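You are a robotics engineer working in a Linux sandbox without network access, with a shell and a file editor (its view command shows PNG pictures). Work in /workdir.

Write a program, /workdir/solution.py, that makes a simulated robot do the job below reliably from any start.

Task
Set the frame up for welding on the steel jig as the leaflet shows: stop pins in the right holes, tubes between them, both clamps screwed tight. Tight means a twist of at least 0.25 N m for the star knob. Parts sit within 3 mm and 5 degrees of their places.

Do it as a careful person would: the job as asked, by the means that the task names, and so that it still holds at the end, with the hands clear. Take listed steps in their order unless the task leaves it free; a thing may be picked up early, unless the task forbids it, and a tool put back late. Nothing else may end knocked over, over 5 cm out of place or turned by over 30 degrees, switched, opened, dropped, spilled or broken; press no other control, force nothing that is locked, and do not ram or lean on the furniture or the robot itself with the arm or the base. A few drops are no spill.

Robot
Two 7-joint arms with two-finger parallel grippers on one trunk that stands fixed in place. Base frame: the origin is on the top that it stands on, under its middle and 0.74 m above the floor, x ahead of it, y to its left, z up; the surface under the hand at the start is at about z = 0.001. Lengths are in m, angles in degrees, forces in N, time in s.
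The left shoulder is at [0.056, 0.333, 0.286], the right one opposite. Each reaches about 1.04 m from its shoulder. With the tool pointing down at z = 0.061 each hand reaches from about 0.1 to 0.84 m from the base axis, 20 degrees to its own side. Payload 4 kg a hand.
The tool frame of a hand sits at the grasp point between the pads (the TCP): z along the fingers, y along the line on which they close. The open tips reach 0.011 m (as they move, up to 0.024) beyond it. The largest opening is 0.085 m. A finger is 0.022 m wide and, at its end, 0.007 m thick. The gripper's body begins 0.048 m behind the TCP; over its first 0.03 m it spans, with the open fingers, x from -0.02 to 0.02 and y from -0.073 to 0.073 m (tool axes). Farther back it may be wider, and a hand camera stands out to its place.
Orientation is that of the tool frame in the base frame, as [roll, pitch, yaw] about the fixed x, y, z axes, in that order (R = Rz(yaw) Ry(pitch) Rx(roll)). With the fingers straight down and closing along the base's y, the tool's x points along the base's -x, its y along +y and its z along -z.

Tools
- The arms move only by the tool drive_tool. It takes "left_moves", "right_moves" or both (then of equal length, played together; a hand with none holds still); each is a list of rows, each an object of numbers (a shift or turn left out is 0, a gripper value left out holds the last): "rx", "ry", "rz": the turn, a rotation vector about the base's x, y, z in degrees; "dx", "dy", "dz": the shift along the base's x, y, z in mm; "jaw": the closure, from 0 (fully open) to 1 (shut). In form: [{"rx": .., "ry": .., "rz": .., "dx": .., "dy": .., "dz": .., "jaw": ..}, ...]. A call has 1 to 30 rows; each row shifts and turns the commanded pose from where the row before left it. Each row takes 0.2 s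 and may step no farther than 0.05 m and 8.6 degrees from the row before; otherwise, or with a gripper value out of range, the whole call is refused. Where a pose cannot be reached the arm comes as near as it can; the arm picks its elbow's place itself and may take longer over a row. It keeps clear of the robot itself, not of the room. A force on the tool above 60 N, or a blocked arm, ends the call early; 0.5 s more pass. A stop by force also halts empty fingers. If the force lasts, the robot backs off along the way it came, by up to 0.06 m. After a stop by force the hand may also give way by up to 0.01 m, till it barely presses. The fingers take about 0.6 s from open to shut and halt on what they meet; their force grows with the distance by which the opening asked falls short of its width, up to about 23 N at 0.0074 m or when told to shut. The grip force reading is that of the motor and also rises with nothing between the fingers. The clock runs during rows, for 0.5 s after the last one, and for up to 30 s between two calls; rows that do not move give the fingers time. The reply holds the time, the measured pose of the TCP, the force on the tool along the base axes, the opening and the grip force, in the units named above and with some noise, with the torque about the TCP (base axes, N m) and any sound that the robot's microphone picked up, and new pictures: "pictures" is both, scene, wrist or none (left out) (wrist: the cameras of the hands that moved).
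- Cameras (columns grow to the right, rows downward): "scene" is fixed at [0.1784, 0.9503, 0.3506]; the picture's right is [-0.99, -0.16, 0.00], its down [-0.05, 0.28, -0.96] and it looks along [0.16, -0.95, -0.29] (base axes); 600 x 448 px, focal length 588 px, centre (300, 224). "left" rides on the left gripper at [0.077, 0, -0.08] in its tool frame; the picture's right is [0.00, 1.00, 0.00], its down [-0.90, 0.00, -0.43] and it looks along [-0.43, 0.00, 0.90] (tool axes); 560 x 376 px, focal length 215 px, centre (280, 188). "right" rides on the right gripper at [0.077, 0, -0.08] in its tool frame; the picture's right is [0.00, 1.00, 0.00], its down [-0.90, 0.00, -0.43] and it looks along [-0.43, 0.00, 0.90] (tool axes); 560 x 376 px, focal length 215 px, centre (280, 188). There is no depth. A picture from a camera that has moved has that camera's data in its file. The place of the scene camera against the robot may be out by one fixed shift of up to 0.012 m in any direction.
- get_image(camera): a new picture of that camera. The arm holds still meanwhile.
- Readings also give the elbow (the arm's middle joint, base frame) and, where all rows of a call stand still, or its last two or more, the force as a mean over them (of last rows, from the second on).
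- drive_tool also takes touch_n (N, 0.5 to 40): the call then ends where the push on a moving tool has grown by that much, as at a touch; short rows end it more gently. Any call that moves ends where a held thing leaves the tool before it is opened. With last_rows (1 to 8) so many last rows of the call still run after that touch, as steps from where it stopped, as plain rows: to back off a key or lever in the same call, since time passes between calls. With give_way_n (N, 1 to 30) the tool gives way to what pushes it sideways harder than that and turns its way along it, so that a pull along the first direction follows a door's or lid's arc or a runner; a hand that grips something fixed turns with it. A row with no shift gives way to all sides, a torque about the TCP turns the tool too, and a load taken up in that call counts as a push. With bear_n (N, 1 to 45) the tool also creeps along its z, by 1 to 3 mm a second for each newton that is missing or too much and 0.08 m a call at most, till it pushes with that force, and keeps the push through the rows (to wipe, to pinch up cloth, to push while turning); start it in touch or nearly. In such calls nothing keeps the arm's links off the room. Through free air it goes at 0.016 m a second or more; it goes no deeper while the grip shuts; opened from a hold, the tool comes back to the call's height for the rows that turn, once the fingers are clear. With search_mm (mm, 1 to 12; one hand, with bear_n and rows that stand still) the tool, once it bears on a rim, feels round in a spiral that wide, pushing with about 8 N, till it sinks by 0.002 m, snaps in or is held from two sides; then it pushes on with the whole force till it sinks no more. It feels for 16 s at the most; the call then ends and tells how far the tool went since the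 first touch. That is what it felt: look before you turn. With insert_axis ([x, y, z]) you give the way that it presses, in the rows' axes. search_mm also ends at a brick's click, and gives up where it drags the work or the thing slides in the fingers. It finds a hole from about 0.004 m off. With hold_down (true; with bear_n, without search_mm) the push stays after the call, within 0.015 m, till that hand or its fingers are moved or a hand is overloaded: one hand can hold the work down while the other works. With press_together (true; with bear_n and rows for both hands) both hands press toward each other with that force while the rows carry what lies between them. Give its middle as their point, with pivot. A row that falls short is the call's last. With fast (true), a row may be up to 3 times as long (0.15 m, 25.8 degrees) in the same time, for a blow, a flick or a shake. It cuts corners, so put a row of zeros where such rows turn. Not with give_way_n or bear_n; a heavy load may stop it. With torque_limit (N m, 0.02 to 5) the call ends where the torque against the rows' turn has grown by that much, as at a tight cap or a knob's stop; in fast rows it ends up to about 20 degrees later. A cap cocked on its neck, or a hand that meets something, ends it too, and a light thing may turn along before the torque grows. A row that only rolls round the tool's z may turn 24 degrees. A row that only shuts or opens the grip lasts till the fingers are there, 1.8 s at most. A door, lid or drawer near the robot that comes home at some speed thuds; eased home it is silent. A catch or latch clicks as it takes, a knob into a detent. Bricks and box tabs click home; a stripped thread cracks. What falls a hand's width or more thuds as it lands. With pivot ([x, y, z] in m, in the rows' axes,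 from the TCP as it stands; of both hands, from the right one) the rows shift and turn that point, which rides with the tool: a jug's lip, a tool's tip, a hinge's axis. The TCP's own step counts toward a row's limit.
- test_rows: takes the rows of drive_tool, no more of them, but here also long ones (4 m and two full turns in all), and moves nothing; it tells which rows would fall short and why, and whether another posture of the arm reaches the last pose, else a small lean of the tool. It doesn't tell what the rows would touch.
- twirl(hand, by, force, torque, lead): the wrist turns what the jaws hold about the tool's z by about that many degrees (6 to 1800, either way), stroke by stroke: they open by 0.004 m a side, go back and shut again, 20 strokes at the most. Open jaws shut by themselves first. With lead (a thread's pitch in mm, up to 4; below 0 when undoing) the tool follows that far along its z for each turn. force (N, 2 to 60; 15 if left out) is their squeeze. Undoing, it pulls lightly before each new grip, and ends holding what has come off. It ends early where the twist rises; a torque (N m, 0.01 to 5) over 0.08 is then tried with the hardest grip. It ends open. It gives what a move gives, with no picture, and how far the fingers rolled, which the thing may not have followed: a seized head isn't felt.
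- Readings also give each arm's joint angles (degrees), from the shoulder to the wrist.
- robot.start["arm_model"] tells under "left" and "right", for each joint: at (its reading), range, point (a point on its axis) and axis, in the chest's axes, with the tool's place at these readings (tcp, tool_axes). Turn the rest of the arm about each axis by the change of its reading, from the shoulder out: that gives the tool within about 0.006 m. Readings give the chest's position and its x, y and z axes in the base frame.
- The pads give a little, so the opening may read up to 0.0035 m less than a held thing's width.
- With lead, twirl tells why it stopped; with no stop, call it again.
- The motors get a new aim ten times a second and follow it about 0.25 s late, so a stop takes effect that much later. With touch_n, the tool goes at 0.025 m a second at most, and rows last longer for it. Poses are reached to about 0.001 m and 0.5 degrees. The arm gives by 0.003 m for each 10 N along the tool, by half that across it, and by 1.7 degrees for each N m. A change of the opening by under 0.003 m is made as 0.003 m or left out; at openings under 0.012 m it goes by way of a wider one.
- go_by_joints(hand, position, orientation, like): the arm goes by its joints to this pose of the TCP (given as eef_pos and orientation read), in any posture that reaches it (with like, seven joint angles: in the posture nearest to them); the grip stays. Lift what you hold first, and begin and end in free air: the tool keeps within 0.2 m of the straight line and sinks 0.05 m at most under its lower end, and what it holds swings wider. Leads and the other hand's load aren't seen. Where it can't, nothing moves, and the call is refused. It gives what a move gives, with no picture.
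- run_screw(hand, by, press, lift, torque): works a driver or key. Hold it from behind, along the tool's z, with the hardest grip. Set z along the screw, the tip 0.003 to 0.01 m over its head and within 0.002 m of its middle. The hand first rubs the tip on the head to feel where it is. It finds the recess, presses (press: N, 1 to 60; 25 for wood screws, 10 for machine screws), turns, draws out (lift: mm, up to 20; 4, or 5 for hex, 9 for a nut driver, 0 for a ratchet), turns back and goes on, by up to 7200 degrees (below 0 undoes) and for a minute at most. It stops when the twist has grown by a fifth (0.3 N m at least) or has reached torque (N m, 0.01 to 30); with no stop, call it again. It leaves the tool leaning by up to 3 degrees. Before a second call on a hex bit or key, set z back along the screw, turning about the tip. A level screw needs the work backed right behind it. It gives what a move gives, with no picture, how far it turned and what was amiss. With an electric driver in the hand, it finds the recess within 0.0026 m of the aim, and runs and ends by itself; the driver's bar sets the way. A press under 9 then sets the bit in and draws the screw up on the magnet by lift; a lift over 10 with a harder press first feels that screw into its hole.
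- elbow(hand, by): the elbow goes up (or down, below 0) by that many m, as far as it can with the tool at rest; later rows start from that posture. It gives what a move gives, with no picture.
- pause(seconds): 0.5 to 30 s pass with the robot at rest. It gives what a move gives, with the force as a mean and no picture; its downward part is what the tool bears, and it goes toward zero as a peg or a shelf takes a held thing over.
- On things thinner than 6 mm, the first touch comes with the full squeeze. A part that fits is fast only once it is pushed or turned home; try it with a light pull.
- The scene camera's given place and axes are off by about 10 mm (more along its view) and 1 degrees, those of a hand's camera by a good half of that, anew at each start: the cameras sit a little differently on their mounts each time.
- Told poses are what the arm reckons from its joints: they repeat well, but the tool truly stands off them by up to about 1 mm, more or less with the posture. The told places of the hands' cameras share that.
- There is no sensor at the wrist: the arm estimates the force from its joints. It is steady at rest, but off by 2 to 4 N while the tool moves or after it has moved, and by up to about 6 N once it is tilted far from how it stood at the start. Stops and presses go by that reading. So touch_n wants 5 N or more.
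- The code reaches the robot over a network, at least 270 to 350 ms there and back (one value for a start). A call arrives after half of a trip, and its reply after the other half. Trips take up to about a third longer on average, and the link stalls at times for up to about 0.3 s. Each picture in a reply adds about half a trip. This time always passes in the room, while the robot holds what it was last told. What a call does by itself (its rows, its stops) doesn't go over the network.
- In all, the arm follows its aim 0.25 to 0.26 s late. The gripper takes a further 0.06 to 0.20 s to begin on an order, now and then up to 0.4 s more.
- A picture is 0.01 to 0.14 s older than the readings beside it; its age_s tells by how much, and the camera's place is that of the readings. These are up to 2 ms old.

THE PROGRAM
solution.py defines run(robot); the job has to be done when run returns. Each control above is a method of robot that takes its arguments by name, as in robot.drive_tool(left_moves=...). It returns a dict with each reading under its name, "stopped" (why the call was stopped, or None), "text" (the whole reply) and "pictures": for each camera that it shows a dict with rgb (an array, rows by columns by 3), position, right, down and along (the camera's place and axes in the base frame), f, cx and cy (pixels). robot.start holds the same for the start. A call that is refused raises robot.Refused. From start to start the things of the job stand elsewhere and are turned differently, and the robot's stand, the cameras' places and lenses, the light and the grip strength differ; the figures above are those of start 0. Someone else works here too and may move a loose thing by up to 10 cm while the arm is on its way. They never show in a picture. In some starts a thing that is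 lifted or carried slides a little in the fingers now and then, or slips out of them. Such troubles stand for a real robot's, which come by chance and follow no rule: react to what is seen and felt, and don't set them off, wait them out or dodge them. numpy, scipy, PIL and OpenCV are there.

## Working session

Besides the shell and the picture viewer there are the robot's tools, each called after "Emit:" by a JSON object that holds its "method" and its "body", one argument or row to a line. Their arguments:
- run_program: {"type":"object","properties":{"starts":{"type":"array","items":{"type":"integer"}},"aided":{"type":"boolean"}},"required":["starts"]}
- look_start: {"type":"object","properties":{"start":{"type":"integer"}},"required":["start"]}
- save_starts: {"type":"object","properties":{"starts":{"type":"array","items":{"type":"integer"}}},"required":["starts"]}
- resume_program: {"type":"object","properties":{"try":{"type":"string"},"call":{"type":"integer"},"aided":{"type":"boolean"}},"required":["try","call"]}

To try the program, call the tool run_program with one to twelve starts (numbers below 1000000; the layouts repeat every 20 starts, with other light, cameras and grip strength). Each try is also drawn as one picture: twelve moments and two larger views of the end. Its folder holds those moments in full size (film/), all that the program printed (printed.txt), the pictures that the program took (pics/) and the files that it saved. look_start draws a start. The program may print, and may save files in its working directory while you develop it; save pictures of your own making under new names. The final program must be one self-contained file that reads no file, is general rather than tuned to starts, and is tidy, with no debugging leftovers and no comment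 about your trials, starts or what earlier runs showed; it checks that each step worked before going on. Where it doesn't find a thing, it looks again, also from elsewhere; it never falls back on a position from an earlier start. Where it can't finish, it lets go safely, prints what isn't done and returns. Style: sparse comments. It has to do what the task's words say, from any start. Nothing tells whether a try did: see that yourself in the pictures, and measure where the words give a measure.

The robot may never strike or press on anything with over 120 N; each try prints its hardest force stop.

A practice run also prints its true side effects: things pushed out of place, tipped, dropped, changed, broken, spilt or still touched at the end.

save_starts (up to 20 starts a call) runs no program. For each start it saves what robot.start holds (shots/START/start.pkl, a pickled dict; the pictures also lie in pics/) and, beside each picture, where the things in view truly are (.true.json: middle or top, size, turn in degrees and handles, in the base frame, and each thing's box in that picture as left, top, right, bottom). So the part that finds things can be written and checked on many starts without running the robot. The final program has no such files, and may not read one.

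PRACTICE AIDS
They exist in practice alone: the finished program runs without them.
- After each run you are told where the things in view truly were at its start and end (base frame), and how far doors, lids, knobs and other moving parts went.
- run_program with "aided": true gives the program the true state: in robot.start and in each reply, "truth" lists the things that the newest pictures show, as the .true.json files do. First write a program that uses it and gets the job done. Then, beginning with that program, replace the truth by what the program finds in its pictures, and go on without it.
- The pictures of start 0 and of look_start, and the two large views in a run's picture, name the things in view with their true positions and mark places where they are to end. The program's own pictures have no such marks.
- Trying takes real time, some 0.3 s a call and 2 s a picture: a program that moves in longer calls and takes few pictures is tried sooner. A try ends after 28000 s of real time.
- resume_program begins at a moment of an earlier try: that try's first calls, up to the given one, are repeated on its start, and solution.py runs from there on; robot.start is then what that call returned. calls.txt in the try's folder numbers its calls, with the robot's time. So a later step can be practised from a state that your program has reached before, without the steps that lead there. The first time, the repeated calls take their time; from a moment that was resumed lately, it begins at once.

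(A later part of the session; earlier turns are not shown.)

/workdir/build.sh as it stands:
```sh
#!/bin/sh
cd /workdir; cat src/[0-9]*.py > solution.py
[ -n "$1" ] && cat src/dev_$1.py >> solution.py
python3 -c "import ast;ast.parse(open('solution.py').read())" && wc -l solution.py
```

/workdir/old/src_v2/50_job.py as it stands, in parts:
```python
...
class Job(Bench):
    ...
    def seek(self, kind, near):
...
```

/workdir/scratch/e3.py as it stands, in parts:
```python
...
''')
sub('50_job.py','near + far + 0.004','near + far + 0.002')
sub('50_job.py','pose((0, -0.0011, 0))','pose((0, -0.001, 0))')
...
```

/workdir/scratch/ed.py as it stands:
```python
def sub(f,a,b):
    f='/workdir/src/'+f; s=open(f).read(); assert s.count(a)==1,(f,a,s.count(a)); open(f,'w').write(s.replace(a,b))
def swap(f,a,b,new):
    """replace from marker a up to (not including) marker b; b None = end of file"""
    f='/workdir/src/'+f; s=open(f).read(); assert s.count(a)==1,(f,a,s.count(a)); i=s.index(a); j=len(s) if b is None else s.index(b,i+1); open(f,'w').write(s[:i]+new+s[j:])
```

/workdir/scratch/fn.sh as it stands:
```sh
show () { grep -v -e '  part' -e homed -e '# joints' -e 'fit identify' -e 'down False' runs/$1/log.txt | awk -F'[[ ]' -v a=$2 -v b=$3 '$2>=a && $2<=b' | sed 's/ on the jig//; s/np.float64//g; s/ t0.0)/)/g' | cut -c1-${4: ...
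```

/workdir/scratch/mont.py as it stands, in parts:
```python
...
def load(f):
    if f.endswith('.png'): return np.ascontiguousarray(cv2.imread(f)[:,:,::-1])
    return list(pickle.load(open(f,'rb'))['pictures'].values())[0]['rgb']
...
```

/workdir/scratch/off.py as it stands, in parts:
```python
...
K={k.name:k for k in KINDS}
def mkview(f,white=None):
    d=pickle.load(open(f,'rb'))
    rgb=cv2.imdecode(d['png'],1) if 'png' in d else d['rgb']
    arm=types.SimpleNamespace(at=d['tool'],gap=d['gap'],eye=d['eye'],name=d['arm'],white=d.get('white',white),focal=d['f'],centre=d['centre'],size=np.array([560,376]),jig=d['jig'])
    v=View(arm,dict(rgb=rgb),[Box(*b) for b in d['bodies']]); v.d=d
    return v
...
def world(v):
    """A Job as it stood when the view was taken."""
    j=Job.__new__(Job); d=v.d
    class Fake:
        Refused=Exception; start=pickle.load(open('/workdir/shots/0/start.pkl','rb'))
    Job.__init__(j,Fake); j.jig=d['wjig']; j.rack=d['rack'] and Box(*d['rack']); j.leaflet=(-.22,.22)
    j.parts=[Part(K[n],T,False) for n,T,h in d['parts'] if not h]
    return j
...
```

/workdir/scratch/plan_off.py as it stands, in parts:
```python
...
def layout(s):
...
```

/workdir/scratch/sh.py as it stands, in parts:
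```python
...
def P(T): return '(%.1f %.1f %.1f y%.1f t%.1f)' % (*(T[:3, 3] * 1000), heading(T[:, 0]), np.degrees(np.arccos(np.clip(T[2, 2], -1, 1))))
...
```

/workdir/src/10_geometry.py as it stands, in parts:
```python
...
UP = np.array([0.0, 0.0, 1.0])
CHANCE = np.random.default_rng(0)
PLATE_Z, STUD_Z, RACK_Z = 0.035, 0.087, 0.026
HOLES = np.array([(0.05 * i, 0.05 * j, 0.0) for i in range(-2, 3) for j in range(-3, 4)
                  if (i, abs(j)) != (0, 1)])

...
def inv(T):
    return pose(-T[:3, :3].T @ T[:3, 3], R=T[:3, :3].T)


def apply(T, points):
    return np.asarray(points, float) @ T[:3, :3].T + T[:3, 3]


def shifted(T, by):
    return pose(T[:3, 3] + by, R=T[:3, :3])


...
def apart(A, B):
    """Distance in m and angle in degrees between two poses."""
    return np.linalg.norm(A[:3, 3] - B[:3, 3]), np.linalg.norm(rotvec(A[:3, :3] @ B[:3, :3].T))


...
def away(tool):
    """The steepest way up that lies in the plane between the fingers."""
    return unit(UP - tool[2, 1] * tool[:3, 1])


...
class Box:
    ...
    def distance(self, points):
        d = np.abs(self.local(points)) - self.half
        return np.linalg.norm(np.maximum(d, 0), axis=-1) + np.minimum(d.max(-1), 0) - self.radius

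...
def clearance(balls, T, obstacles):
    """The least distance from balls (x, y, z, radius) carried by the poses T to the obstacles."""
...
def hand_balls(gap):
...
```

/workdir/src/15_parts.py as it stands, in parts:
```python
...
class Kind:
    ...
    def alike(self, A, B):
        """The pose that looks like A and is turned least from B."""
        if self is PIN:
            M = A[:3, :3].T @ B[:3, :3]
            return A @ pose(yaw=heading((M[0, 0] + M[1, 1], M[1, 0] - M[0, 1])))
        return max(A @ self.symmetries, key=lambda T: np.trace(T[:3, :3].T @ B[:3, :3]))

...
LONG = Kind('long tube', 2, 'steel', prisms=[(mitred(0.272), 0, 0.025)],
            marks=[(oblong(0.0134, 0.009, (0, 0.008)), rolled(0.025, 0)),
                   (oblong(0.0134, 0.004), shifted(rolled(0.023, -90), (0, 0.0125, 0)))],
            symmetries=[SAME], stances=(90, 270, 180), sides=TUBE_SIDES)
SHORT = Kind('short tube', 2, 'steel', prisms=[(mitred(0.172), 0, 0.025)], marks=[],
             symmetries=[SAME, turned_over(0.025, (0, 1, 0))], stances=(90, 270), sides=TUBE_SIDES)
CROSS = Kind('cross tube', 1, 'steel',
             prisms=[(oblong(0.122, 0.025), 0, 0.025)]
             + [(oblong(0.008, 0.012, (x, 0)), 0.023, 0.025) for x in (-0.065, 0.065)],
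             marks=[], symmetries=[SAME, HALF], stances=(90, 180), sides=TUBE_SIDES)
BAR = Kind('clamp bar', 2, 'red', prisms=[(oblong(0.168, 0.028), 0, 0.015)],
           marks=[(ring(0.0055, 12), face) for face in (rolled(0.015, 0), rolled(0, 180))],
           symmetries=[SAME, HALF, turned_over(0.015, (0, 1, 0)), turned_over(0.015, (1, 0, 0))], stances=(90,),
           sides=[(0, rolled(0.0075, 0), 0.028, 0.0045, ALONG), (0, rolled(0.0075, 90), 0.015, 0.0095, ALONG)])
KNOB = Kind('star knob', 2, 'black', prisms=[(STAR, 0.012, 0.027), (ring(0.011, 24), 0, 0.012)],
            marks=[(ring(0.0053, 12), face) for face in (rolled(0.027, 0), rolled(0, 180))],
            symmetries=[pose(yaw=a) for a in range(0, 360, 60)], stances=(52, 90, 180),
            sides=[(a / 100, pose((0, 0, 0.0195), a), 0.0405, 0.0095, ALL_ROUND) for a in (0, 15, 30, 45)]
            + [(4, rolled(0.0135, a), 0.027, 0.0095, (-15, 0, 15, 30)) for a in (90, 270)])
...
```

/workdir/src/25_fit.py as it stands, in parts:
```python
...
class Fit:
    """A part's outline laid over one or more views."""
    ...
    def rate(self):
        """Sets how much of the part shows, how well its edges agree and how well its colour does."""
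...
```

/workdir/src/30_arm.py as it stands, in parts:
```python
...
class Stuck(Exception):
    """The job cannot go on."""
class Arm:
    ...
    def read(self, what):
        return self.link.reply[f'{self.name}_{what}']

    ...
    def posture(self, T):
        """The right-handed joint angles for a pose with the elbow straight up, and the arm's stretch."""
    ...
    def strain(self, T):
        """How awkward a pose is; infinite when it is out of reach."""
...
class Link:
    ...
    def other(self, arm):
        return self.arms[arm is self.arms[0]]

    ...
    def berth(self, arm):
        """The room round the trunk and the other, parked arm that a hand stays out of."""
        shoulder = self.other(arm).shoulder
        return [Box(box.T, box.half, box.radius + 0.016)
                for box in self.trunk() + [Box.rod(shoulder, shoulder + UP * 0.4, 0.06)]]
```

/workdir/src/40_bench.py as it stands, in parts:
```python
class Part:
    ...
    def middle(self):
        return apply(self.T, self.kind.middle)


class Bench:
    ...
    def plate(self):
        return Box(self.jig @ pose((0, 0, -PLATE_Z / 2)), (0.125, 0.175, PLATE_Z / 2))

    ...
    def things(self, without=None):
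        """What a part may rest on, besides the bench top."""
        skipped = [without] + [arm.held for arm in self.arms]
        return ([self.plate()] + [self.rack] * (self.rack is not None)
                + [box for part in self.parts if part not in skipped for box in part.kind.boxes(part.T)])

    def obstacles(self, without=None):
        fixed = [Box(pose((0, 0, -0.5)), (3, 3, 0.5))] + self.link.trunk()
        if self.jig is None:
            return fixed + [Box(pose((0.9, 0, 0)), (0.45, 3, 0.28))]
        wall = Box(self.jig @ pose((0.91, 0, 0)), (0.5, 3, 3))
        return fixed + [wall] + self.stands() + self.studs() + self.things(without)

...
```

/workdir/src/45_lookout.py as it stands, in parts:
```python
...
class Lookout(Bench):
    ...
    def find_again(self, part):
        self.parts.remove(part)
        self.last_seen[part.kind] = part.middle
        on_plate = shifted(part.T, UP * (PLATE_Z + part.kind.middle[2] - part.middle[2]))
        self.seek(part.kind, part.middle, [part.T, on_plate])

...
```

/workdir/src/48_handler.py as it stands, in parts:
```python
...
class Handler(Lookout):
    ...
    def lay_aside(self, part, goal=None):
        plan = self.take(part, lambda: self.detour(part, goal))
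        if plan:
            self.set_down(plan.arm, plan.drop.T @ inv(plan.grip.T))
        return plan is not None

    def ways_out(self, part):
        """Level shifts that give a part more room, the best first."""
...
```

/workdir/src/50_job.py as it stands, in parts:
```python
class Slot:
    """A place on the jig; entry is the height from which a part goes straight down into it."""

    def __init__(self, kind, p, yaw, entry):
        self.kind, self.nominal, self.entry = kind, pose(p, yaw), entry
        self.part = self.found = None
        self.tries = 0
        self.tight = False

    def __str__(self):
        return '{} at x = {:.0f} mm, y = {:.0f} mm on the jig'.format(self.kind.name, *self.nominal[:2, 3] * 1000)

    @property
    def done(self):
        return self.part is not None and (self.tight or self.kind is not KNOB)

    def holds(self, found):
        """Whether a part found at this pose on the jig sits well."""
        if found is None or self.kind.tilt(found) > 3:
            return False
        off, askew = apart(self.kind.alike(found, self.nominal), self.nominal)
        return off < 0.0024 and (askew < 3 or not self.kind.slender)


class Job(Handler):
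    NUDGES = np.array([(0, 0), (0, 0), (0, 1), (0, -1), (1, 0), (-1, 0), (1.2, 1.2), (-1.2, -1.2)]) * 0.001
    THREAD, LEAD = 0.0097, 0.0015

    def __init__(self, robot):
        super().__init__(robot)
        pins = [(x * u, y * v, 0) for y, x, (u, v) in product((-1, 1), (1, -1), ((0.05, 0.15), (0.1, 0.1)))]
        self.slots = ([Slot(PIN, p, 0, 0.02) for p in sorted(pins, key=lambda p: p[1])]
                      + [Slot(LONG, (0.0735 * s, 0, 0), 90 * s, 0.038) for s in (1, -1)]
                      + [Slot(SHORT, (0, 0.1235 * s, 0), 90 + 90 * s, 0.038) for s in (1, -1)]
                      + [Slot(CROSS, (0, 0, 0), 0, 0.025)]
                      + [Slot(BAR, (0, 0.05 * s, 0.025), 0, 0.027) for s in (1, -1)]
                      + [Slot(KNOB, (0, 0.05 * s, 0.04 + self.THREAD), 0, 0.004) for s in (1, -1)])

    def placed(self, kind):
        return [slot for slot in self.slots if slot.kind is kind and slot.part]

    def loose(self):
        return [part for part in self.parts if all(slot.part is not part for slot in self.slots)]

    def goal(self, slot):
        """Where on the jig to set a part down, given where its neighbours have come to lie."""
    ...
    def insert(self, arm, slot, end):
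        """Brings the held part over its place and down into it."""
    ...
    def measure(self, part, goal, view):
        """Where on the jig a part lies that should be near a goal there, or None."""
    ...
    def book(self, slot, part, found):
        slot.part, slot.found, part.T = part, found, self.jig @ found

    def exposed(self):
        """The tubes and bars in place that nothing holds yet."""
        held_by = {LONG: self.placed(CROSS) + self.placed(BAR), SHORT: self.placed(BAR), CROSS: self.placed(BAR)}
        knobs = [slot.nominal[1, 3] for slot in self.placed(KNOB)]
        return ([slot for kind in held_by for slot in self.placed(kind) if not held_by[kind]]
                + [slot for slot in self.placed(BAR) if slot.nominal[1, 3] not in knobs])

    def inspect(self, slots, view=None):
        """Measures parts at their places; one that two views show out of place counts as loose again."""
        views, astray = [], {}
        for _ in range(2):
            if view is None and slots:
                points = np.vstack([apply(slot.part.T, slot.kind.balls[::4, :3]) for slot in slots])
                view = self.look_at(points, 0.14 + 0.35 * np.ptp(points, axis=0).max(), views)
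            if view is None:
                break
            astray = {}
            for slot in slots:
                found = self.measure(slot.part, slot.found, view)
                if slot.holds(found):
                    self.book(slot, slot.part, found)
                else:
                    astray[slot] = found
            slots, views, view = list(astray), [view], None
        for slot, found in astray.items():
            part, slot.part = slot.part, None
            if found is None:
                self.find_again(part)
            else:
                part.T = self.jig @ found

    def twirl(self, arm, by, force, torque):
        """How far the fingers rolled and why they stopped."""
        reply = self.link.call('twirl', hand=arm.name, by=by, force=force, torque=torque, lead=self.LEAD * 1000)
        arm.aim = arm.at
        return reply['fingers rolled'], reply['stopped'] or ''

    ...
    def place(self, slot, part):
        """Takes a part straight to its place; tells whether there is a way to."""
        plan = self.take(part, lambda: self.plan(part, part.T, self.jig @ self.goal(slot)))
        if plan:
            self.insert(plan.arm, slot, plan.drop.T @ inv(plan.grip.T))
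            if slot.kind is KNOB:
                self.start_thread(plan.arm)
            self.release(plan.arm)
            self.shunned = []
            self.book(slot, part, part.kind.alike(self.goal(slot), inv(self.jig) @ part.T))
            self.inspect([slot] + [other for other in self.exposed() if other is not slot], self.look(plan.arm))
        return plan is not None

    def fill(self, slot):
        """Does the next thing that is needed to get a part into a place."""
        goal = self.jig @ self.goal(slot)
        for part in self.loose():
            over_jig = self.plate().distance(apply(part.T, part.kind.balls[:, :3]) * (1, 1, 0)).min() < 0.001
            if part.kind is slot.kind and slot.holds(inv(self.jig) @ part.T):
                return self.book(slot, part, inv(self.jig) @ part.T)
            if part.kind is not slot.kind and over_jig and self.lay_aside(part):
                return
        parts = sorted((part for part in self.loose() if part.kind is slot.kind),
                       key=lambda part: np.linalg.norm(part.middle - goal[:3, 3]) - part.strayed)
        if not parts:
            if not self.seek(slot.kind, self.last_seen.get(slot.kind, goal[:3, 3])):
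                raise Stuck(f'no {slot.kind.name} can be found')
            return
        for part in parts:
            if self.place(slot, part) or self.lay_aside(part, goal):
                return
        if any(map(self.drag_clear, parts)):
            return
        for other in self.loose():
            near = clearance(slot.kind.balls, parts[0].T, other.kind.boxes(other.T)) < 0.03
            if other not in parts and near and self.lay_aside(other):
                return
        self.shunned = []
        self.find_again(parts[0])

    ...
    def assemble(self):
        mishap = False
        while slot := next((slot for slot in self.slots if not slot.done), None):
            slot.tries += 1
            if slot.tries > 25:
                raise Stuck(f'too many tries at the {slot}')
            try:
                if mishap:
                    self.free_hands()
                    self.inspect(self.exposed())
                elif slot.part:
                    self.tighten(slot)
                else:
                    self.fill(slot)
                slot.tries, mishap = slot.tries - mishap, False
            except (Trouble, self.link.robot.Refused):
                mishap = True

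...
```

View /workdir/runs/019_start17/film.png

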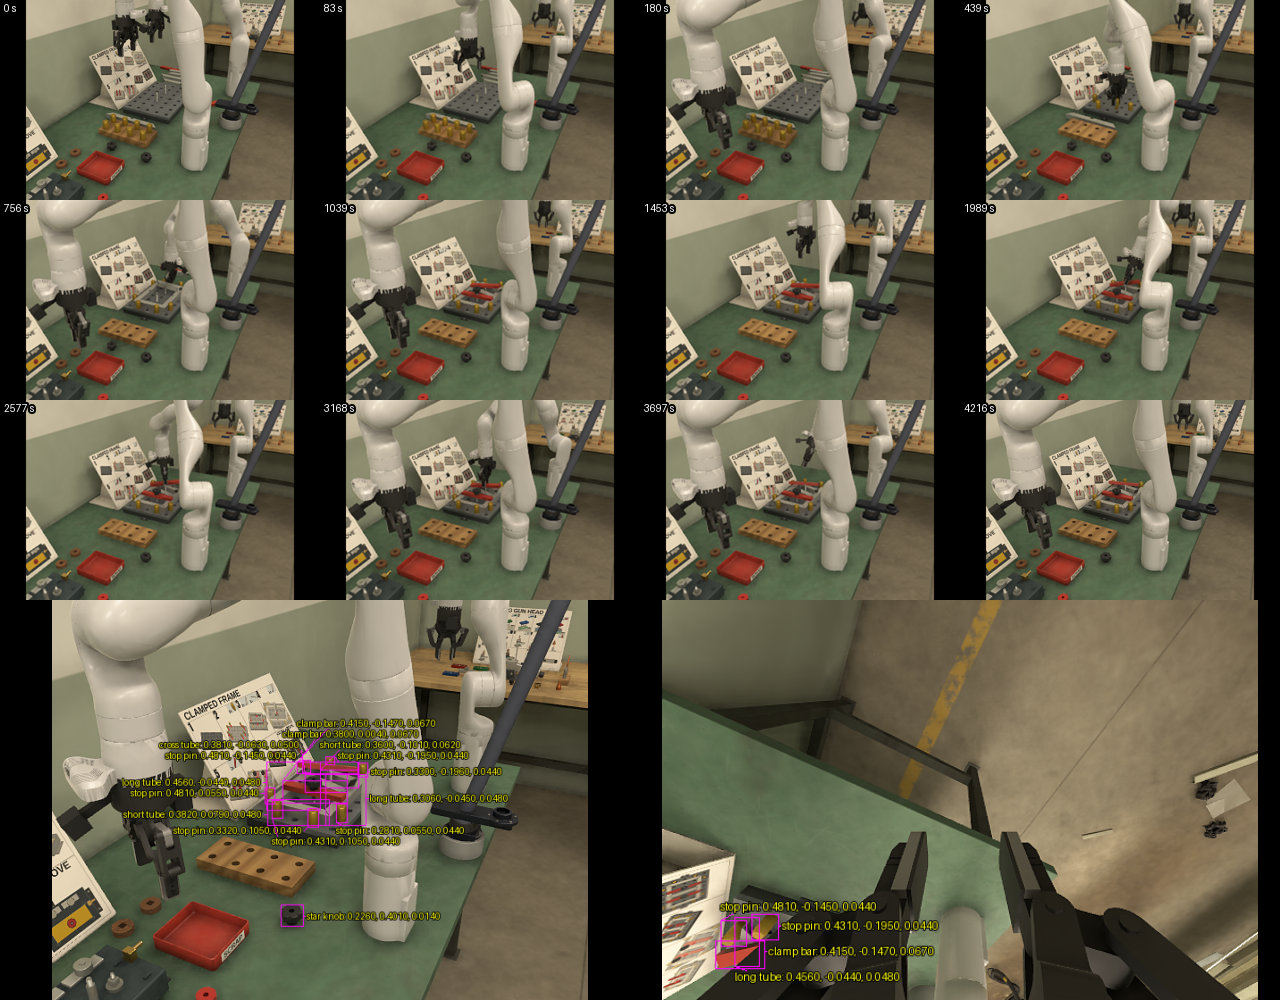

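```bash
cd /workdir && cat scratch/sh.py; python3 scratch/sh.py 018_start17:208,225 019_start17:15,29,119,122; python3 - <<'EOF'
import pickle
for f in ['018_start17/v0208_place','019_start17/v0015_tighten','019_start17/v0029_insert','019_start17/v0119_inspect']:
    d=pickle.load(open(f'/workdir/runs/{f}.pkl','rb')); print(f)
    for t in d['truth']:
        if t['name']!='stop pin': print('  ',t['name'],t['centre'],t['yaw'],t.get('tilt'))
EOF
```

```text
import sys,glob; sys.path.insert(0,'/workdir/scratch')
from off import *
import PIL.Image
def sheet(ims,out,cols=3):
    h,w=ims[0].shape[:2]; ims=[cv2.resize(i,(w,h)) for i in ims]; ims+= [ims[0]*0]*(-len(ims)%cols)
    PIL.Image.fromarray(np.vstack([np.hstack(ims[i:i+cols]) for i in range(0,len(ims),cols)])).save(out)
def V(run,n): return mkview(glob.glob(f'/workdir/runs/{run}/v{int(n):04d}_*.pkl')[0])
def P(T): return '(%.1f %.1f %.1f y%.1f t%.1f)' % (*(T[:3, 3] * 1000), heading(T[:, 0]), np.degrees(np.arccos(np.clip(T[2, 2], -1, 1))))
if __name__=='__main__':
    ims=[]
    for a in sys.argv[1:]:
        run,ns=a.split(':')
        for n in ns.split(','):
            im=draw(V(run,n),sc=1); cv2.putText(im,f'{run} {n}',(5,15),0,.5,(255,255,0)); ims.append(im)
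    sheet(ims,'/workdir/scratch/sh.png',3 if len(ims)>4 else 2)
018_start17/v0208_place
   long tube [0.457, -0.044, 0.048] 90.0 0
   short tube [0.382, 0.079, 0.048] 180.0 0
   long tube [0.307, -0.045, 0.048] -90.0 0
   short tube [0.382, -0.168, 0.048] 0.0 0
   cross tube [0.382, -0.044, 0.048] -90.0 0
   clamp bar [0.381, 0.005, 0.068] 180.0 0
   clamp bar [0.382, -0.094, 0.068] -180.0 0
   star knob [0.225, 0.4, 0.014] -164.0 0
019_start17/v0015_tighten
   long tube [0.457, -0.044, 0.048] 90.0 0
   short tube [0.382, 0.079, 0.048] 180.0 0
   long tube [0.306, -0.045, 0.048] -90.0 0
   short tube [0.357, -0.116, 0.066] -24.0 94
   cross tube [0.381, -0.063, 0.05] 75.0 7
   clamp bar [0.381, 0.004, 0.067] 180.0 0
   clamp bar [0.381, -0.094, 0.083] -179.0 9
   star knob [0.225, 0.4, 0.014] -164.0 0
019_start17/v0029_insert
   long tube [0.457, -0.044, 0.048] 90.0 0
   short tube [0.382, 0.079, 0.048] 180.0 0
   long tube [0.306, -0.045, 0.048] -90.0 0
   short tube [0.357, -0.116, 0.066] -24.0 94
   cross tube [0.381, -0.063, 0.05] 75.0 7
   clamp bar [0.381, 0.004, 0.067] 180.0 0
   clamp bar [0.381, -0.094, 0.083] -179.0 9
   star knob [0.38, -0.095, 0.118] 120.0 1
019_start17/v0119_inspect
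   long tube [0.457, -0.044, 0.048] 90.0 0
   short tube [0.382, 0.079, 0.048] 180.0 0
   long tube [0.306, -0.045, 0.048] -90.0 0
   short tube [0.357, -0.116, 0.066] -23.0 94
   cross tube [0.381, -0.063, 0.05] 75.0 7
   clamp bar [0.381, 0.004, 0.067] 180.0 0
   clamp bar [0.381, -0.094, 0.083] -179.0 9
   star knob [0.226, 0.401, 0.014] -163.0 0
```

View /workdir/scratch/sh.png

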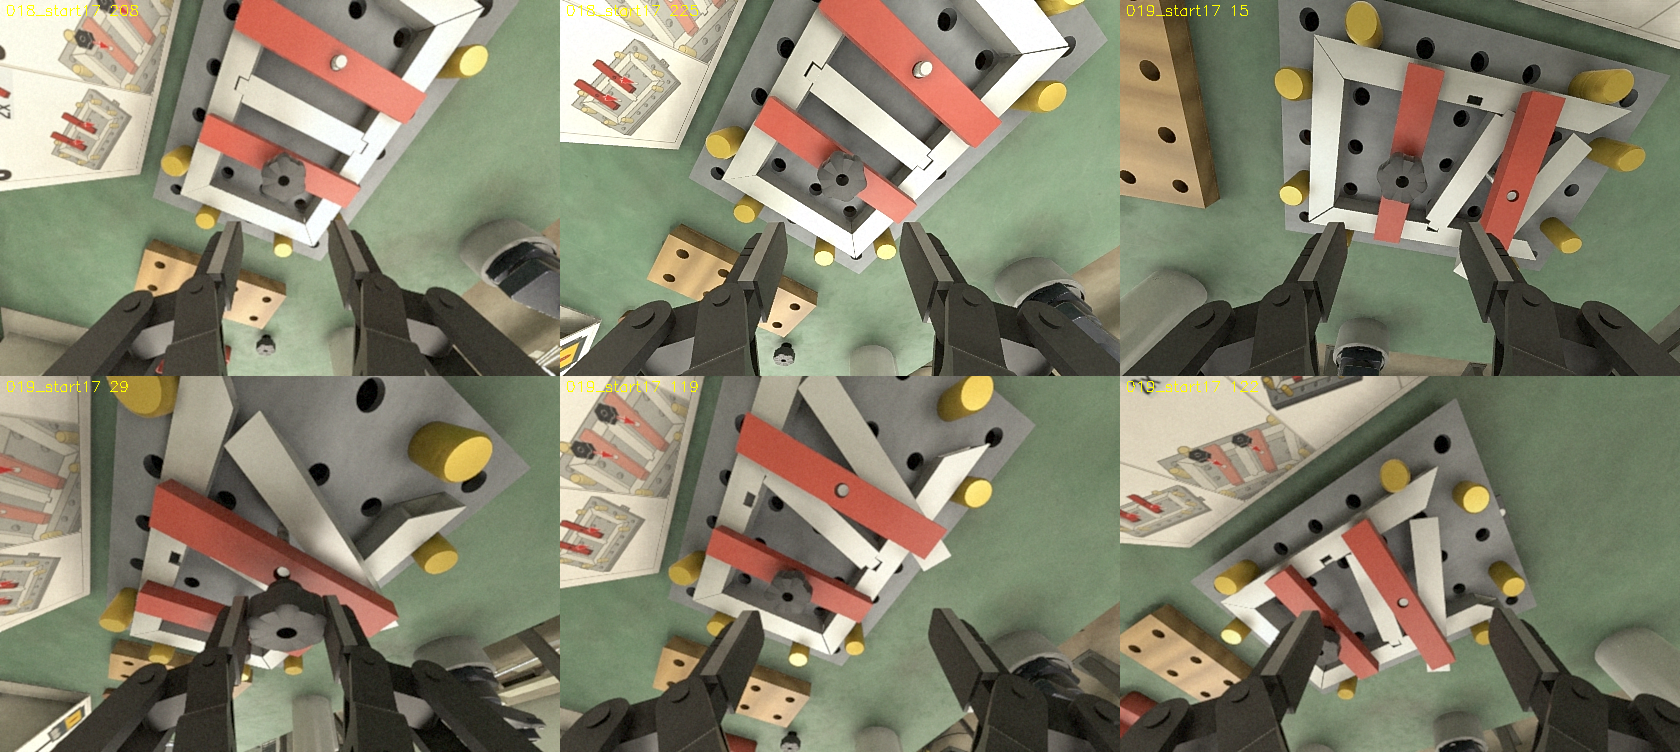

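```bash
cd /workdir && ls runs/019_start17/film runs/019_start17/pics | head -40; diff <(head -549 runs/018_start17/calls.txt) <(head -549 runs/019_start17/calls.txt) | head; python3 - <<'EOF'
import glob, PIL.Image, numpy as np
fs=sorted(glob.glob('/workdir/runs/019_start17/film/*'))
ims=[PIL.Image.open(f) for f in fs[4:7]]; print(fs[4:7], ims[0].size)
w,h=ims[0].size
out=PIL.Image.new('RGB',(1800,500))
for i,im in enumerate(ims): out.paste(im.crop((int(w*.33),int(h*.3),int(w*.75),int(h*.72))).resize((600,500),PIL.Image.LANCZOS),(600*i,0))
out.save('/workdir/scratch/f.png')
EOF
```

```text
runs/019_start17/film:
00_0s.png
01_83s.png
02_180s.png
03_439s.png
04_756s.png
05_1039s.png
06_1453s.png
07_1989s.png
08_2577s.png
09_3168s.png
10_3697s.png
11_4216s.png

runs/019_start17/pics:
1005_left.json
1005_left.png
1008_left.json
1008_left.png
1012_left.json
1012_left.png
1017_left.json
1017_left.png
1020_left.json
1020_left.png
1028_left.json
1028_left.png
1036_left.json
1036_left.png
1044_left.json
1044_left.png
1052_left.json
1052_left.png
1060_left.json
1060_left.png
1068_left.json
1068_left.png
1076_left.json
1076_left.png
1091_left.json
367,549c367,549
< 367 681.3 s drive_tool
< 368 681.6 s test_rows
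< 369 683.0 s drive_tool
< 370 683.6 s test_rows
< 371 686.0 s drive_tool
< 372 689.1 s go_by_joints
< 373 690.1 s drive_tool
< 374 696.4 s test_rows
< 375 697.9 s drive_tool
['/workdir/runs/019_start17/film/04_756s.png', '/workdir/runs/019_start17/film/05_1039s.png', '/workdir/runs/019_start17/film/06_1453s.png'] (640, 400)
```

View /workdir/scratch/f.png

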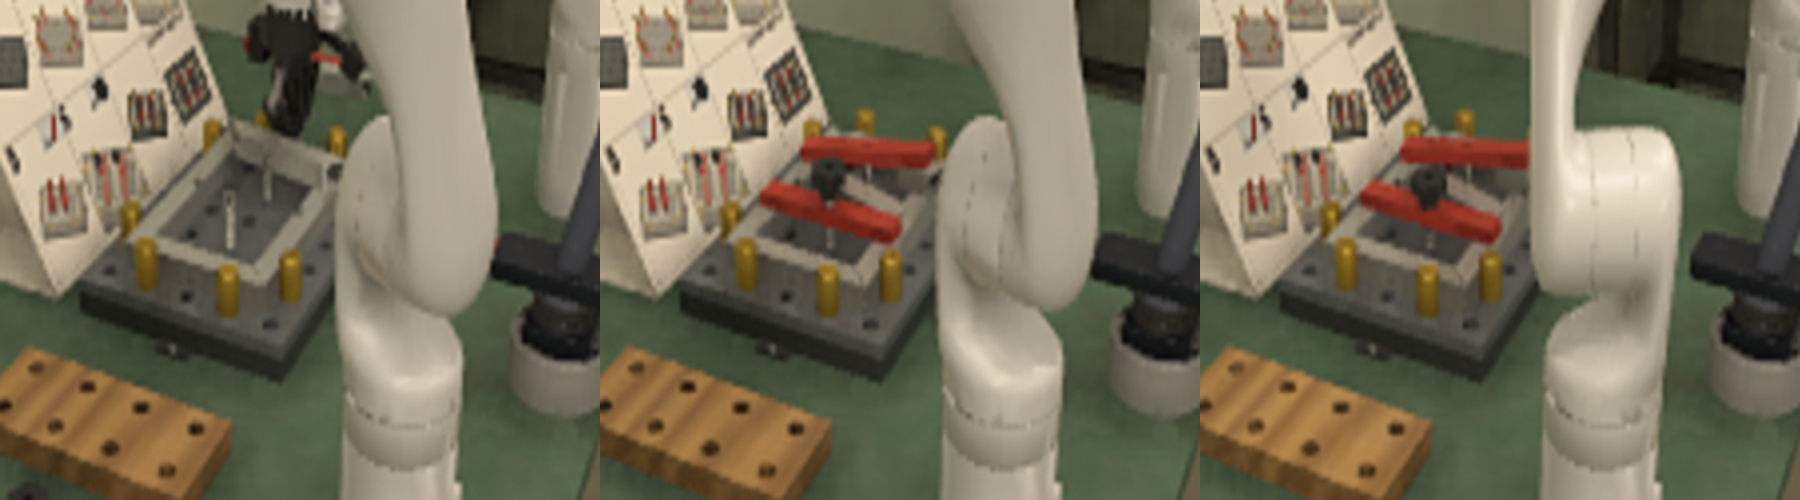

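```bash
cd /workdir && cat > scratch/t14.py <<'EOF'
import sys; sys.path.insert(0,'/workdir/scratch')
from sh import *
rows=[]
for run in sorted(glob.glob('/workdir/runs/014_start*')):
    for f in sorted(glob.glob(run+'/v*_place.pkl')+glob.glob(run+'/v*_tighten.pkl')+glob.glob(run+'/v*_inspect.pkl')):
        d=pickle.load(open(f,'rb'))
        if d['slots'][13] is None: continue
        v=mkview(f); j=world(v); parts=[Part(K[n],T,False) for n,T,h in d['parts']]; j.parts=parts
        for s,i in zip(j.slots,d['slots']):
            if i is not None: j.book(s,parts[i],inv(j.jig)@parts[i].T)
        for s in j.slots[8:13]:
            sh=Fit(s.kind,s.part.T,[v],j.things(s.part)).rate().shown
            found=j.measure(s.part,s.found,v)
            ok=s.holds(found); e=None if found is None else (inv(s.nominal)@s.kind.alike(found,s.nominal))[:2,3]*1000
            rows.append((s.kind.name,sh,found is None,ok))
            if sh>0.74 and not ok: print(f[14:],s,round(sh,2),e, (inv(s.nominal)@s.kind.alike(s.found,s.nominal))[:2,3]*1000)
for k in ('long tube','short tube','cross tube'):
    for lo,hi in ((0,.51),(.51,.9),(.9,1.1)):
        r=[x for x in rows if x[0]==k and lo<=x[1]<hi]
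        print(k,lo,len(r),'none',sum(x[2] for x in r),'ok',sum(x[3] for x in r))
EOF
time python3 scratch/t14.py | sed 's/ on the jig//' | tail -60
```

```text
014_start10/v0589_place.pkl short tube at x = 0 mm, y = 124 mm 1.0 [ 2.906 -0.277] [ 0.091 -0.468]
014_start11/v0419_place.pkl long tube at x = -74 mm, y = 0 mm 0.8 [-2.745 -1.907] [-0.985 -1.926]
014_start11/v0489_tighten.pkl long tube at x = -74 mm, y = 0 mm 1.0 [-2.246 -1.798] [-0.985 -1.926]
014_start11/v0489_tighten.pkl short tube at x = 0 mm, y = -124 mm 1.0 [-2.121  1.526] [-1.183  0.822]
014_start13/v0403_place.pkl short tube at x = 0 mm, y = -124 mm 1.0 [2.466 0.452] [2.072 0.088]
014_start13/v0487_place.pkl short tube at x = 0 mm, y = 124 mm 1.0 [ 2.429 -0.192] [-0.833 -0.477]
014_start13/v0506_tighten.pkl short tube at x = 0 mm, y = 124 mm 1.0 [ 2.414 -0.354] [-0.833 -0.477]
014_start13/v0506_tighten.pkl short tube at x = 0 mm, y = -124 mm 1.0 [2.426 0.314] [2.072 0.088]
014_start14/v0391_place.pkl short tube at x = 0 mm, y = 124 mm 1.0 [-2.124 -1.126] [-1.99  -1.186]
014_start14/v0434_place.pkl long tube at x = 74 mm, y = 0 mm 1.0 [-1.903 -1.661] [-0.4   -1.694]
014_start14/v0434_place.pkl short tube at x = 0 mm, y = -124 mm 0.75 [ 2.48  -1.404] [ 1.837 -0.408]
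014_start14/v0447_tighten.pkl short tube at x = 0 mm, y = 124 mm 1.0 [-2.307 -1.022] [-1.99  -1.186]
014_start14/v0488_tighten.pkl short tube at x = 0 mm, y = -124 mm 1.0 [ 2.406 -0.335] [ 1.837 -0.408]
014_start15/v0383_place.pkl short tube at x = 0 mm, y = 124 mm 1.0 [-2.281 -0.759] [-2.236 -0.707]
014_start15/v0468_place.pkl long tube at x = 74 mm, y = 0 mm 1.0 [-2.298 -1.766] [-0.002 -1.648]
014_start16/v0455_place.pkl short tube at x = 0 mm, y = 124 mm 0.75 [-2.423 -0.984] [ 0.764 -0.824]
014_start16/v0473_tighten.pkl short tube at x = 0 mm, y = 124 mm 1.0 [ 2.353 -0.954] [ 0.764 -0.824]
014_start6/v0419_place.pkl short tube at x = 0 mm, y = 124 mm 0.75 [-2.293 -0.859] [ 0.079 -0.677]
014_start6/v0493_place.pkl long tube at x = -74 mm, y = 0 mm 1.0 [ 0.962 -2.232] [ 1.119 -0.882]
014_start6/v0559_place.pkl short tube at x = 0 mm, y = 124 mm 0.75 [ 3.417 -1.072] [ 0.079 -0.677]
014_start7/v0536_tighten.pkl long tube at x = -74 mm, y = 0 mm 1.0 [ 2.275 -1.022] [ 1.192 -0.376]
014_start9/v0515_tighten.pkl short tube at x = 0 mm, y = 124 mm 0.75 [-2.452 -0.863] [-0.618 -0.949]
long tube 0 1 none 1 ok 0
long tube 0.51 47 none 0 ok 46
long tube 0.9 96 none 0 ok 91
short tube 0 10 none 10 ok 0
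short tube 0.51 27 none 0 ok 22
short tube 0.9 107 none 0 ok 96
cross tube 0 0 none 0 ok 0
cross tube 0.51 13 none 0 ok 13
cross tube 0.9 59 none 0 ok 59
real	0m40.946s
user	0m40.352s
sys	0m0.607s
```

```bash
cd /workdir && python3 - <<'EOF'
import sys; sys.path.insert(0,'scratch')
from ed import *
sub('50_job.py','''    def holds(self, found):''','''    def holds(self, found, slack=0.0024):''')
sub('50_job.py','''        return off < 0.0024 and''','''        return off < slack and''')
swap('50_job.py','    def exposed(self):','    def inspect(self','''    def unclamped(self):
        """The tubes and bars in place that no knob holds yet."""
        knobs = [slot.nominal[1, 3] for slot in self.placed(KNOB)]
        return (self.placed(LONG) * (not knobs) + self.placed(SHORT) + self.placed(CROSS)
                + [slot for slot in self.placed(BAR) if slot.nominal[1, 3] not in knobs])

    def hemmed_in(self, slot):
        """Whether later parts hide so much of a tube that only a gross shift of it can be told."""
        return slot.kind in (LONG, SHORT, CROSS) and self.placed(BAR) or slot.kind is LONG and self.placed(CROSS)

''')
sub('50_job.py','''                else:
                    astray[slot] = found
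''','''                elif not (self.hemmed_in(slot) and slot.holds(found, 0.005)):
                    astray[slot] = found
''')
sub('50_job.py','''            if found is None:
                self.find_again(part)
            else:
                part.T = self.jig @ found
''','''            if found is None:
                self.find_again(part)
            else:
                part.T = self.jig @ found
        if any(slot.kind is LONG for slot in astray):
            for slot in self.placed(CROSS) + self.placed(BAR):
                slot.part = None
''')
sub('50_job.py','other in self.exposed() if other','other in self.unclamped() if other')
sub('50_job.py','self.inspect(self.exposed())','self.inspect(self.unclamped())')
swap('50_job.py','''        for part in self.loose():
            over_jig''','''        for part in parts:
            if self.place''','''        parts = sorted((part for part in self.loose() if part.kind is slot.kind),
                       key=lambda part: np.linalg.norm(part.middle - goal[:3, 3]) - part.strayed)
        for part in parts:
            if slot.holds(inv(self.jig) @ part.T):
                return self.book(slot, part, inv(self.jig) @ part.T)
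        for part in sorted(self.loose(), key=lambda part: -part.middle[2]):
            over_jig = self.plate().distance(apply(part.T, part.kind.balls[:, :3]) * (1, 1, 0)).min() < 0.001
            if part not in parts and over_jig and self.lay_aside(part):
                return
        if not parts:
            if not self.seek(slot.kind, self.last_seen.get(slot.kind, goal[:3, 3])):
                raise Stuck(f'no {slot.kind.name} can be found')
            return
''')
EOF
sed -n '/def unclamped/,/def twirl/p;/def fill/,/def work/p' src/50_job.py; cat scratch/plan_off.py
```

```text
    def unclamped(self):
        """The tubes and bars in place that no knob holds yet."""
        knobs = [slot.nominal[1, 3] for slot in self.placed(KNOB)]
        return (self.placed(LONG) * (not knobs) + self.placed(SHORT) + self.placed(CROSS)
                + [slot for slot in self.placed(BAR) if slot.nominal[1, 3] not in knobs])

    def hemmed_in(self, slot):
        """Whether later parts hide so much of a tube that only a gross shift of it can be told."""
        return slot.kind in (LONG, SHORT, CROSS) and self.placed(BAR) or slot.kind is LONG and self.placed(CROSS)

    def inspect(self, slots, view=None):
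        """Measures parts at their places; one that two views show out of place counts as loose again."""
        views, astray = [], {}
        for _ in range(2):
            if view is None and slots:
                points = np.vstack([apply(slot.part.T, slot.kind.balls[::4, :3]) for slot in slots])
                view = self.look_at(points, 0.14 + 0.35 * np.ptp(points, axis=0).max(), views)
            if view is None:
                break
            astray = {}
            for slot in slots:
                found = self.measure(slot.part, slot.found, view)
                if slot.holds(found):
                    self.book(slot, slot.part, found)
                elif not (self.hemmed_in(slot) and slot.holds(found, 0.005)):
                    astray[slot] = found
            slots, views, view = list(astray), [view], None
        for slot, found in astray.items():
            part, slot.part = slot.part, None
            if found is None:
                self.find_again(part)
            else:
                part.T = self.jig @ found
        if any(slot.kind is LONG for slot in astray):
            for slot in self.placed(CROSS) + self.placed(BAR):
                slot.part = None

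    def twirl(self, arm, by, force, torque):
    def fill(self, slot):
        """Does the next thing that is needed to get a part into a place."""
        goal = self.jig @ self.goal(slot)
        parts = sorted((part for part in self.loose() if part.kind is slot.kind),
                       key=lambda part: np.linalg.norm(part.middle - goal[:3, 3]) - part.strayed)
        for part in parts:
            if slot.holds(inv(self.jig) @ part.T):
                return self.book(slot, part, inv(self.jig) @ part.T)
        for part in sorted(self.loose(), key=lambda part: -part.middle[2]):
            over_jig = self.plate().distance(apply(part.T, part.kind.balls[:, :3]) * (1, 1, 0)).min() < 0.001
            if part not in parts and over_jig and self.lay_aside(part):
                return
        if not parts:
            if not self.seek(slot.kind, self.last_seen.get(slot.kind, goal[:3, 3])):
                raise Stuck(f'no {slot.kind.name} can be found')
            return
        for part in parts:
            if self.place(slot, part) or self.lay_aside(part, goal):
                return
        if any(map(self.drag_clear, parts)):
            return
        for other in self.loose():
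            near = clearance(slot.kind.balls, parts[0].T, other.kind.boxes(other.T)) < 0.03
            if other not in parts and near and self.lay_aside(other):
                return
        self.shunned = []
        self.find_again(parts[0])

    def work(self):
import pickle,sys,time
sys.path.insert(0,'/workdir/scratch')
from off import *
class Fake:
    Refused=Exception
    def __init__(s,d): s.start=d
def layout(s):
    j=Job(Fake(pickle.load(open(f'/workdir/shots/{s}/start.pkl','rb')))); th=truth_of(s)
    pins=np.array([t['centre'] for t in th if t['name']=='stop pin' and t['size'][2]>.05]); c=(pins.max(0)+pins.min(0))/2-(0,.33,0)
    j.jig=pose((c[0],c[1],PLATE_Z)); j.leaflet=(-.14,.3) if s in(0,6) else (-.21,.23); j.bare[:]=(j.cells[...,1]>-.51)&(j.cells[...,1]<.5)&(j.cells[...,0]<.35)&(j.floor()[...,0]>-.1)
    j.rack=Box(pose((c[0],c[1]+.33,.013)),(.122,.058,.013))
    for t in th:
        if t['name'] in K:
            k=K[t['name']]; j.parts.append(Part(k,pose((*t['centre'][:2],RACK_Z if k is PIN else 0),t['yaw']+90*(k is CROSS)),False))
    for a in j.arms: a.aim=j.rest(a)
    return j
def sl(T): return round(np.degrees(np.arccos(np.clip(-T[2,2],-1,1))))
def say(pl): return pl.arm.name[0]+(f'{sl(pl.pick.T)}/{sl(pl.drop.T)}' if sl(pl.pick.T)+sl(pl.drop.T) else '')+(f'c{pl.grip.cost:.0f}' if pl.grip.cost>.5 else '')
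if __name__=='__main__':
  for s in map(int,sys.argv[1:]) if sys.argv[1:] else range(20):
    j=layout(s); out=[];t0=time.time()
    for slot in j.slots:
        goal=j.jig@slot.nominal
        loose=[p for p in j.parts if p.kind is slot.kind and not p.strayed]
        if not loose: out.append('-'); continue
        p=min(loose,key=lambda p:np.linalg.norm(p.middle-goal[:3,3]))
        pl=j.plan(p,p.T,goal)
        if pl is None:
            d=j.detour(p,goal); out.append(f'NONE:{p.kind.name}{p.T[:2,3]}->'+(say(d)+str(d.drop.T[:2,3]) if d else 'STUCK'))
        else:
            out.append(say(pl)); arm=pl.arm
            arm.aim=shifted(pl.drop.T,UP*.09); o=j.link.other(arm); o.aim=j.rest(o)
        p.T=goal; p.strayed=True
    print(s,' '.join(out),round(time.time()-t0),flush=True)
```

```bash
cd /workdir && python3 - <<'EOF'
import sys; sys.path.insert(0,'scratch')
from ed import *
sub('50_job.py','''            return False
        off, askew = apart(self.kind.alike(found''','''            return False
        if self.kind is KNOB:
            found = shifted(found, UP * np.clip(self.nominal[2, 3] - found[2, 3], 0, THREAD))
        off, askew = apart(self.kind.alike(found''')
sub('50_job.py','    THREAD, LEAD = 0.0097, 0.0015\n','')
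s=open('src/50_job.py').read().replace('self.THREAD','THREAD').replace('self.LEAD','LEAD'); open('src/50_job.py','w').write(s)
sub('10_geometry.py','PLATE_Z, STUD_Z, RACK_Z = 0.035, 0.087, 0.026\n','PLATE_Z, STUD_Z, RACK_Z = 0.035, 0.087, 0.026\nTHREAD, LEAD = 0.0097, 0.0015\n')
EOF
(python3 scratch/plan_off.py 0 1 2 3 4 5 6 7 8 9 > scratch/p1.txt &  python3 scratch/plan_off.py 10 11 12 13 14 15 16 17 18 19 > scratch/p2.txt; wait); cat scratch/p1.txt scratch/p2.txt; ./build.sh log
```

```text
0 l l l r l l15/15 l l r r r r r l l15/15 l - 7
1 l l l l l l l l l l r r r l l l - 7
2 r r l l l l l l r r r r r r15/15c2 r l - 8
3 l l l r l l15/15 l l l l r r r lc3 l l - 8
4 l l l r l l15/15 l l r r r r r l r15/15 - - 6
5 l l l l l l l l l l l r r r15/15 r r - 7
6 l l15/15 l r15/15 l r15/15 l l15/15 r r15/15 r l rc2 l15/15c2 r45/45c1 l - 7
7 r r l l l l l l l r r r r r r30/30c1 r15/15 - 7
8 l l l r l l15/15 l l l r r r r NONE:clamp bar[ 0.062 -0.165]->STUCK r15/15 l - 6
9 r r r r15/15 r r r r r r r r r r15/15c3 r r - 6
10 r l r l l r r r r15/15 r r r r rc2 r15/15c2 l - 9
11 l l l l15/15 l l l l l l r r r r l l15/15 - 8
12 r r15/15 r l15/15 l r r r r NONE:long tube[ 0.227 -0.445]->r15/15[ 0.447 -0.445] r rc2 r r rc2 l - 12
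13 l l l r l l15/15 l l r r r r r l15/15 r15/15 r15/15 - 6
14 l l l l l l l l r l l r r l l15/15 l - 8
15 r r l l l l l l l rc3 r r r r r15/15c2 l - 10
16 r l r l l r r r r r r r r r15/15 r30/30c1 l - 6
17 l l l l l r l l l l r r r l r l15/15 - 7
18 l l l l l l l l r l r r r r l15/15 r - 7
19 l l l r l l15/15 l l r r r r r l l15/15c2 - - 5
1912 solution.py
```

```bash
cd /workdir && grep -e 'plan clamp' -e 'DETOUR' -e SHUN -e 'view pick' runs/014_start8/log.txt | tail -8 | sed 's/np.float64//g' | cut -c1-250; cat > scratch/t15.py <<'EOF'
import sys; sys.path.insert(0,'/workdir/scratch')
from plan_off import *
from sh import P
j=layout(8)
print([(a.name,a.foot,a.shoulder) for a in j.arms], j.jig[:3,3])
p=[p for p in j.parts if p.kind is BAR and p.T[0,3]<0.1][0]; print(P(p.T))
obs=j.obstacles(p)
for arm in j.arms:
    res=[]
    for k,g in enumerate(BAR.grips):
        if g.cost>5: continue
        for same in p.T@BAR.symmetries:
            tool=same@g.T
            if -tool[2,2]<0.4: continue
            (az,lift,_,_,sw,be,ro),st=arm.posture(tool); (az2,lift2,*_),st2=arm.posture(shifted(tool,UP*.07))
            ab=np.linalg.norm((apply(tool,(0,0,-arm.HAND))-j.link.other(arm).shoulder)[:2])
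            way=[shifted(tool,away(tool)*h) for h in (0,.012,.03,.06)]
            c=clearance(hand_balls(g.width+.007),way,obs); cb=clearance(hand_balls(g.width+.007),way,j.link.berth(arm))
            if c>0.001 and .25<st<.728 and .25<st2 and abs(ro)<165 and abs(be)<112 and abs(sw)<112: res.append((g.cost,P(tool),np.round([az,lift,lift2,sw,be,ro]),round(st,3),round(ab,3),round(cb,3),arm.strain(tool)))
    print(arm.name,len(res))
    for r in sorted(res,key=lambda r:r[0])[:14]: print('  ',*r)
print(len(j.ways_out(p)), j.ways_out(p)[:3])
EOF
python3 scratch/t15.py
```

```text
[354 604s] plan clamp bar (62.4 -165.0 -0.0 y88.4 t0.0) ('left', 'pick', '(63.0 -145.0 26.3 y-91.6 t180.0)', 'drop', '(360.4 55.2 86.3 y0.1 t180.0)', 'gap', (0.04), 'cost', (3.7), 'G', array([0.02 , 0.   , 0.026]))
[361 626s]   view pick left [ 0.062 -0.223  0.193] [89 35 -1 97  1 48  1]
[379 652s] plan clamp bar (216.4 -458.1 0.0 y1.6 t0.0) ('right', 'pick', '(221.3 -458.0 25.6 y1.6 t165.0)', 'drop', '(385.4 -44.8 85.6 y0.1 t165.0)', 'gap', (0.04), 'cost', (3.6), 'G', array([-0.005,  0.   ,  0.026]))
[385 667s]   view pick right [ 0.312 -0.454  0.156] [-39  18 -13 134  16  43  14]
[412 727s] plan clamp bar (216.7 -457.7 0.0 y-177.8 t0.0) ('right', 'pick', '(221.5 -457.5 25.6 y2.2 t165.0)', 'drop', '(385.4 -44.8 85.6 y0.1 t165.0)', 'gap', (0.04), 'cost', (3.8), 'G', array([-0.005,  0.   ,  0.026]))
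[416 737s]   view pick right [ 0.312 -0.453  0.156] [-26  17   2 135  11  41  21]
[440 778s]   view pick left [0.561 0.398 0.199] [ -3  36  -6  94   4  50 -84]
[481 1050s]   view pick left [0.546 0.506 0.198] [-22  32  -7 103   5  46 -26]
[('right', array([ 0.06, -0.33,  0.  ]), array([ 0.06 , -0.33 ,  0.286])), ('left', array([0.06, 0.33, 0.  ]), array([0.06 , 0.33 , 0.286]))] [0.381 0.005 0.035]
(62.0 -165.0 0.0 y-92.0 t0.0)
right 4
   0 (62.2 -160.1 25.6 y88.0 t165.0) [89. 33. 18. -1. 19. -0.] 0.253 0.41 -0.01 inf
   1.0 (62.2 -159.1 29.5 y88.0 t165.0) [89. 32. 18. -1. 20. -0.] 0.255 0.409 -0.011 inf
   2.0 (62.2 -158.1 33.4 y88.0 t165.0) [89. 31. 17. -1. 21. -0.] 0.256 0.408 -0.012 inf
   4.2 (61.0 -193.6 27.2 y88.0 t150.0) [89. 40. 27. -1. 34. -0.] 0.291 0.369 -0.011 inf
left 29
   0 (62.2 -160.1 25.6 y-92.0 t165.0) [-89.  40.  31.   3.  11.  -5.] 0.412 0.25 0.022 inf
   0 (62.0 -165.0 26.3 y-92.0 t180.0) [-90.  45.  38.  -0.  39.  -2.] 0.498 0.165 -0.008 inf
   1.0 (62.4 -153.6 27.2 y-92.0 t150.0) [-89.  41.  29.  -4. -20.   1.] 0.329 0.331 0.003 inf
   1.0 (62.2 -159.1 29.5 y-92.0 t165.0) [-89.  40.  31.   3.  12.  -5.] 0.411 0.251 0.023 inf
   1.0 (62.0 -165.0 30.3 y-92.0 t180.0) [-90.  45.  38.  -0.  39.  -2.] 0.498 0.165 -0.008 inf
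   1.6 (62.9 -140.2 25.6 y-92.0 t165.0) [-89.  39.  30.   4.   9.  -6.] 0.392 0.27 0.027 inf
   1.6 (61.5 -180.1 25.6 y-92.0 t165.0) [-89.  42.  33.   2.  14.  -5.] 0.432 0.23 0.002 inf
   1.6 (62.7 -145.0 26.3 y-92.0 t180.0) [-90.  44.  36.  -0.  36.  -2.] 0.478 0.185 0.012 inf
   2.0 (62.5 -151.6 30.7 y-92.0 t150.0) [-89.  40.  28.  -4. -20.   1.] 0.327 0.333 0.004 inf
   2.0 (62.2 -158.1 33.4 y-92.0 t165.0) [-89.  39.  30.   3.  12.  -5.] 0.411 0.252 0.024 inf
   2.0 (62.0 -165.0 34.3 y-92.0 t180.0) [-90.  44.  38.  -0.  40.  -2.] 0.498 0.165 -0.008 inf
   2.6 (63.1 -133.6 27.2 y-92.0 t150.0) [-88.  40.  28.  -4. -23.   1.] 0.309 0.351 -0.01 inf
   2.6 (61.7 -173.6 27.2 y-92.0 t150.0) [-89.  41.  30.  -5. -17.   2.] 0.349 0.311 0.012 inf
   2.6 (62.9 -139.1 29.5 y-92.0 t165.0) [-89.  38.  29.   4.   9.  -6.] 0.391 0.271 0.026 inf
14 [array([0.018, 0.068, 0.   ]), array([0.035, 0.061, 0.   ]), array([0.012, 0.043, 0.   ])]
```

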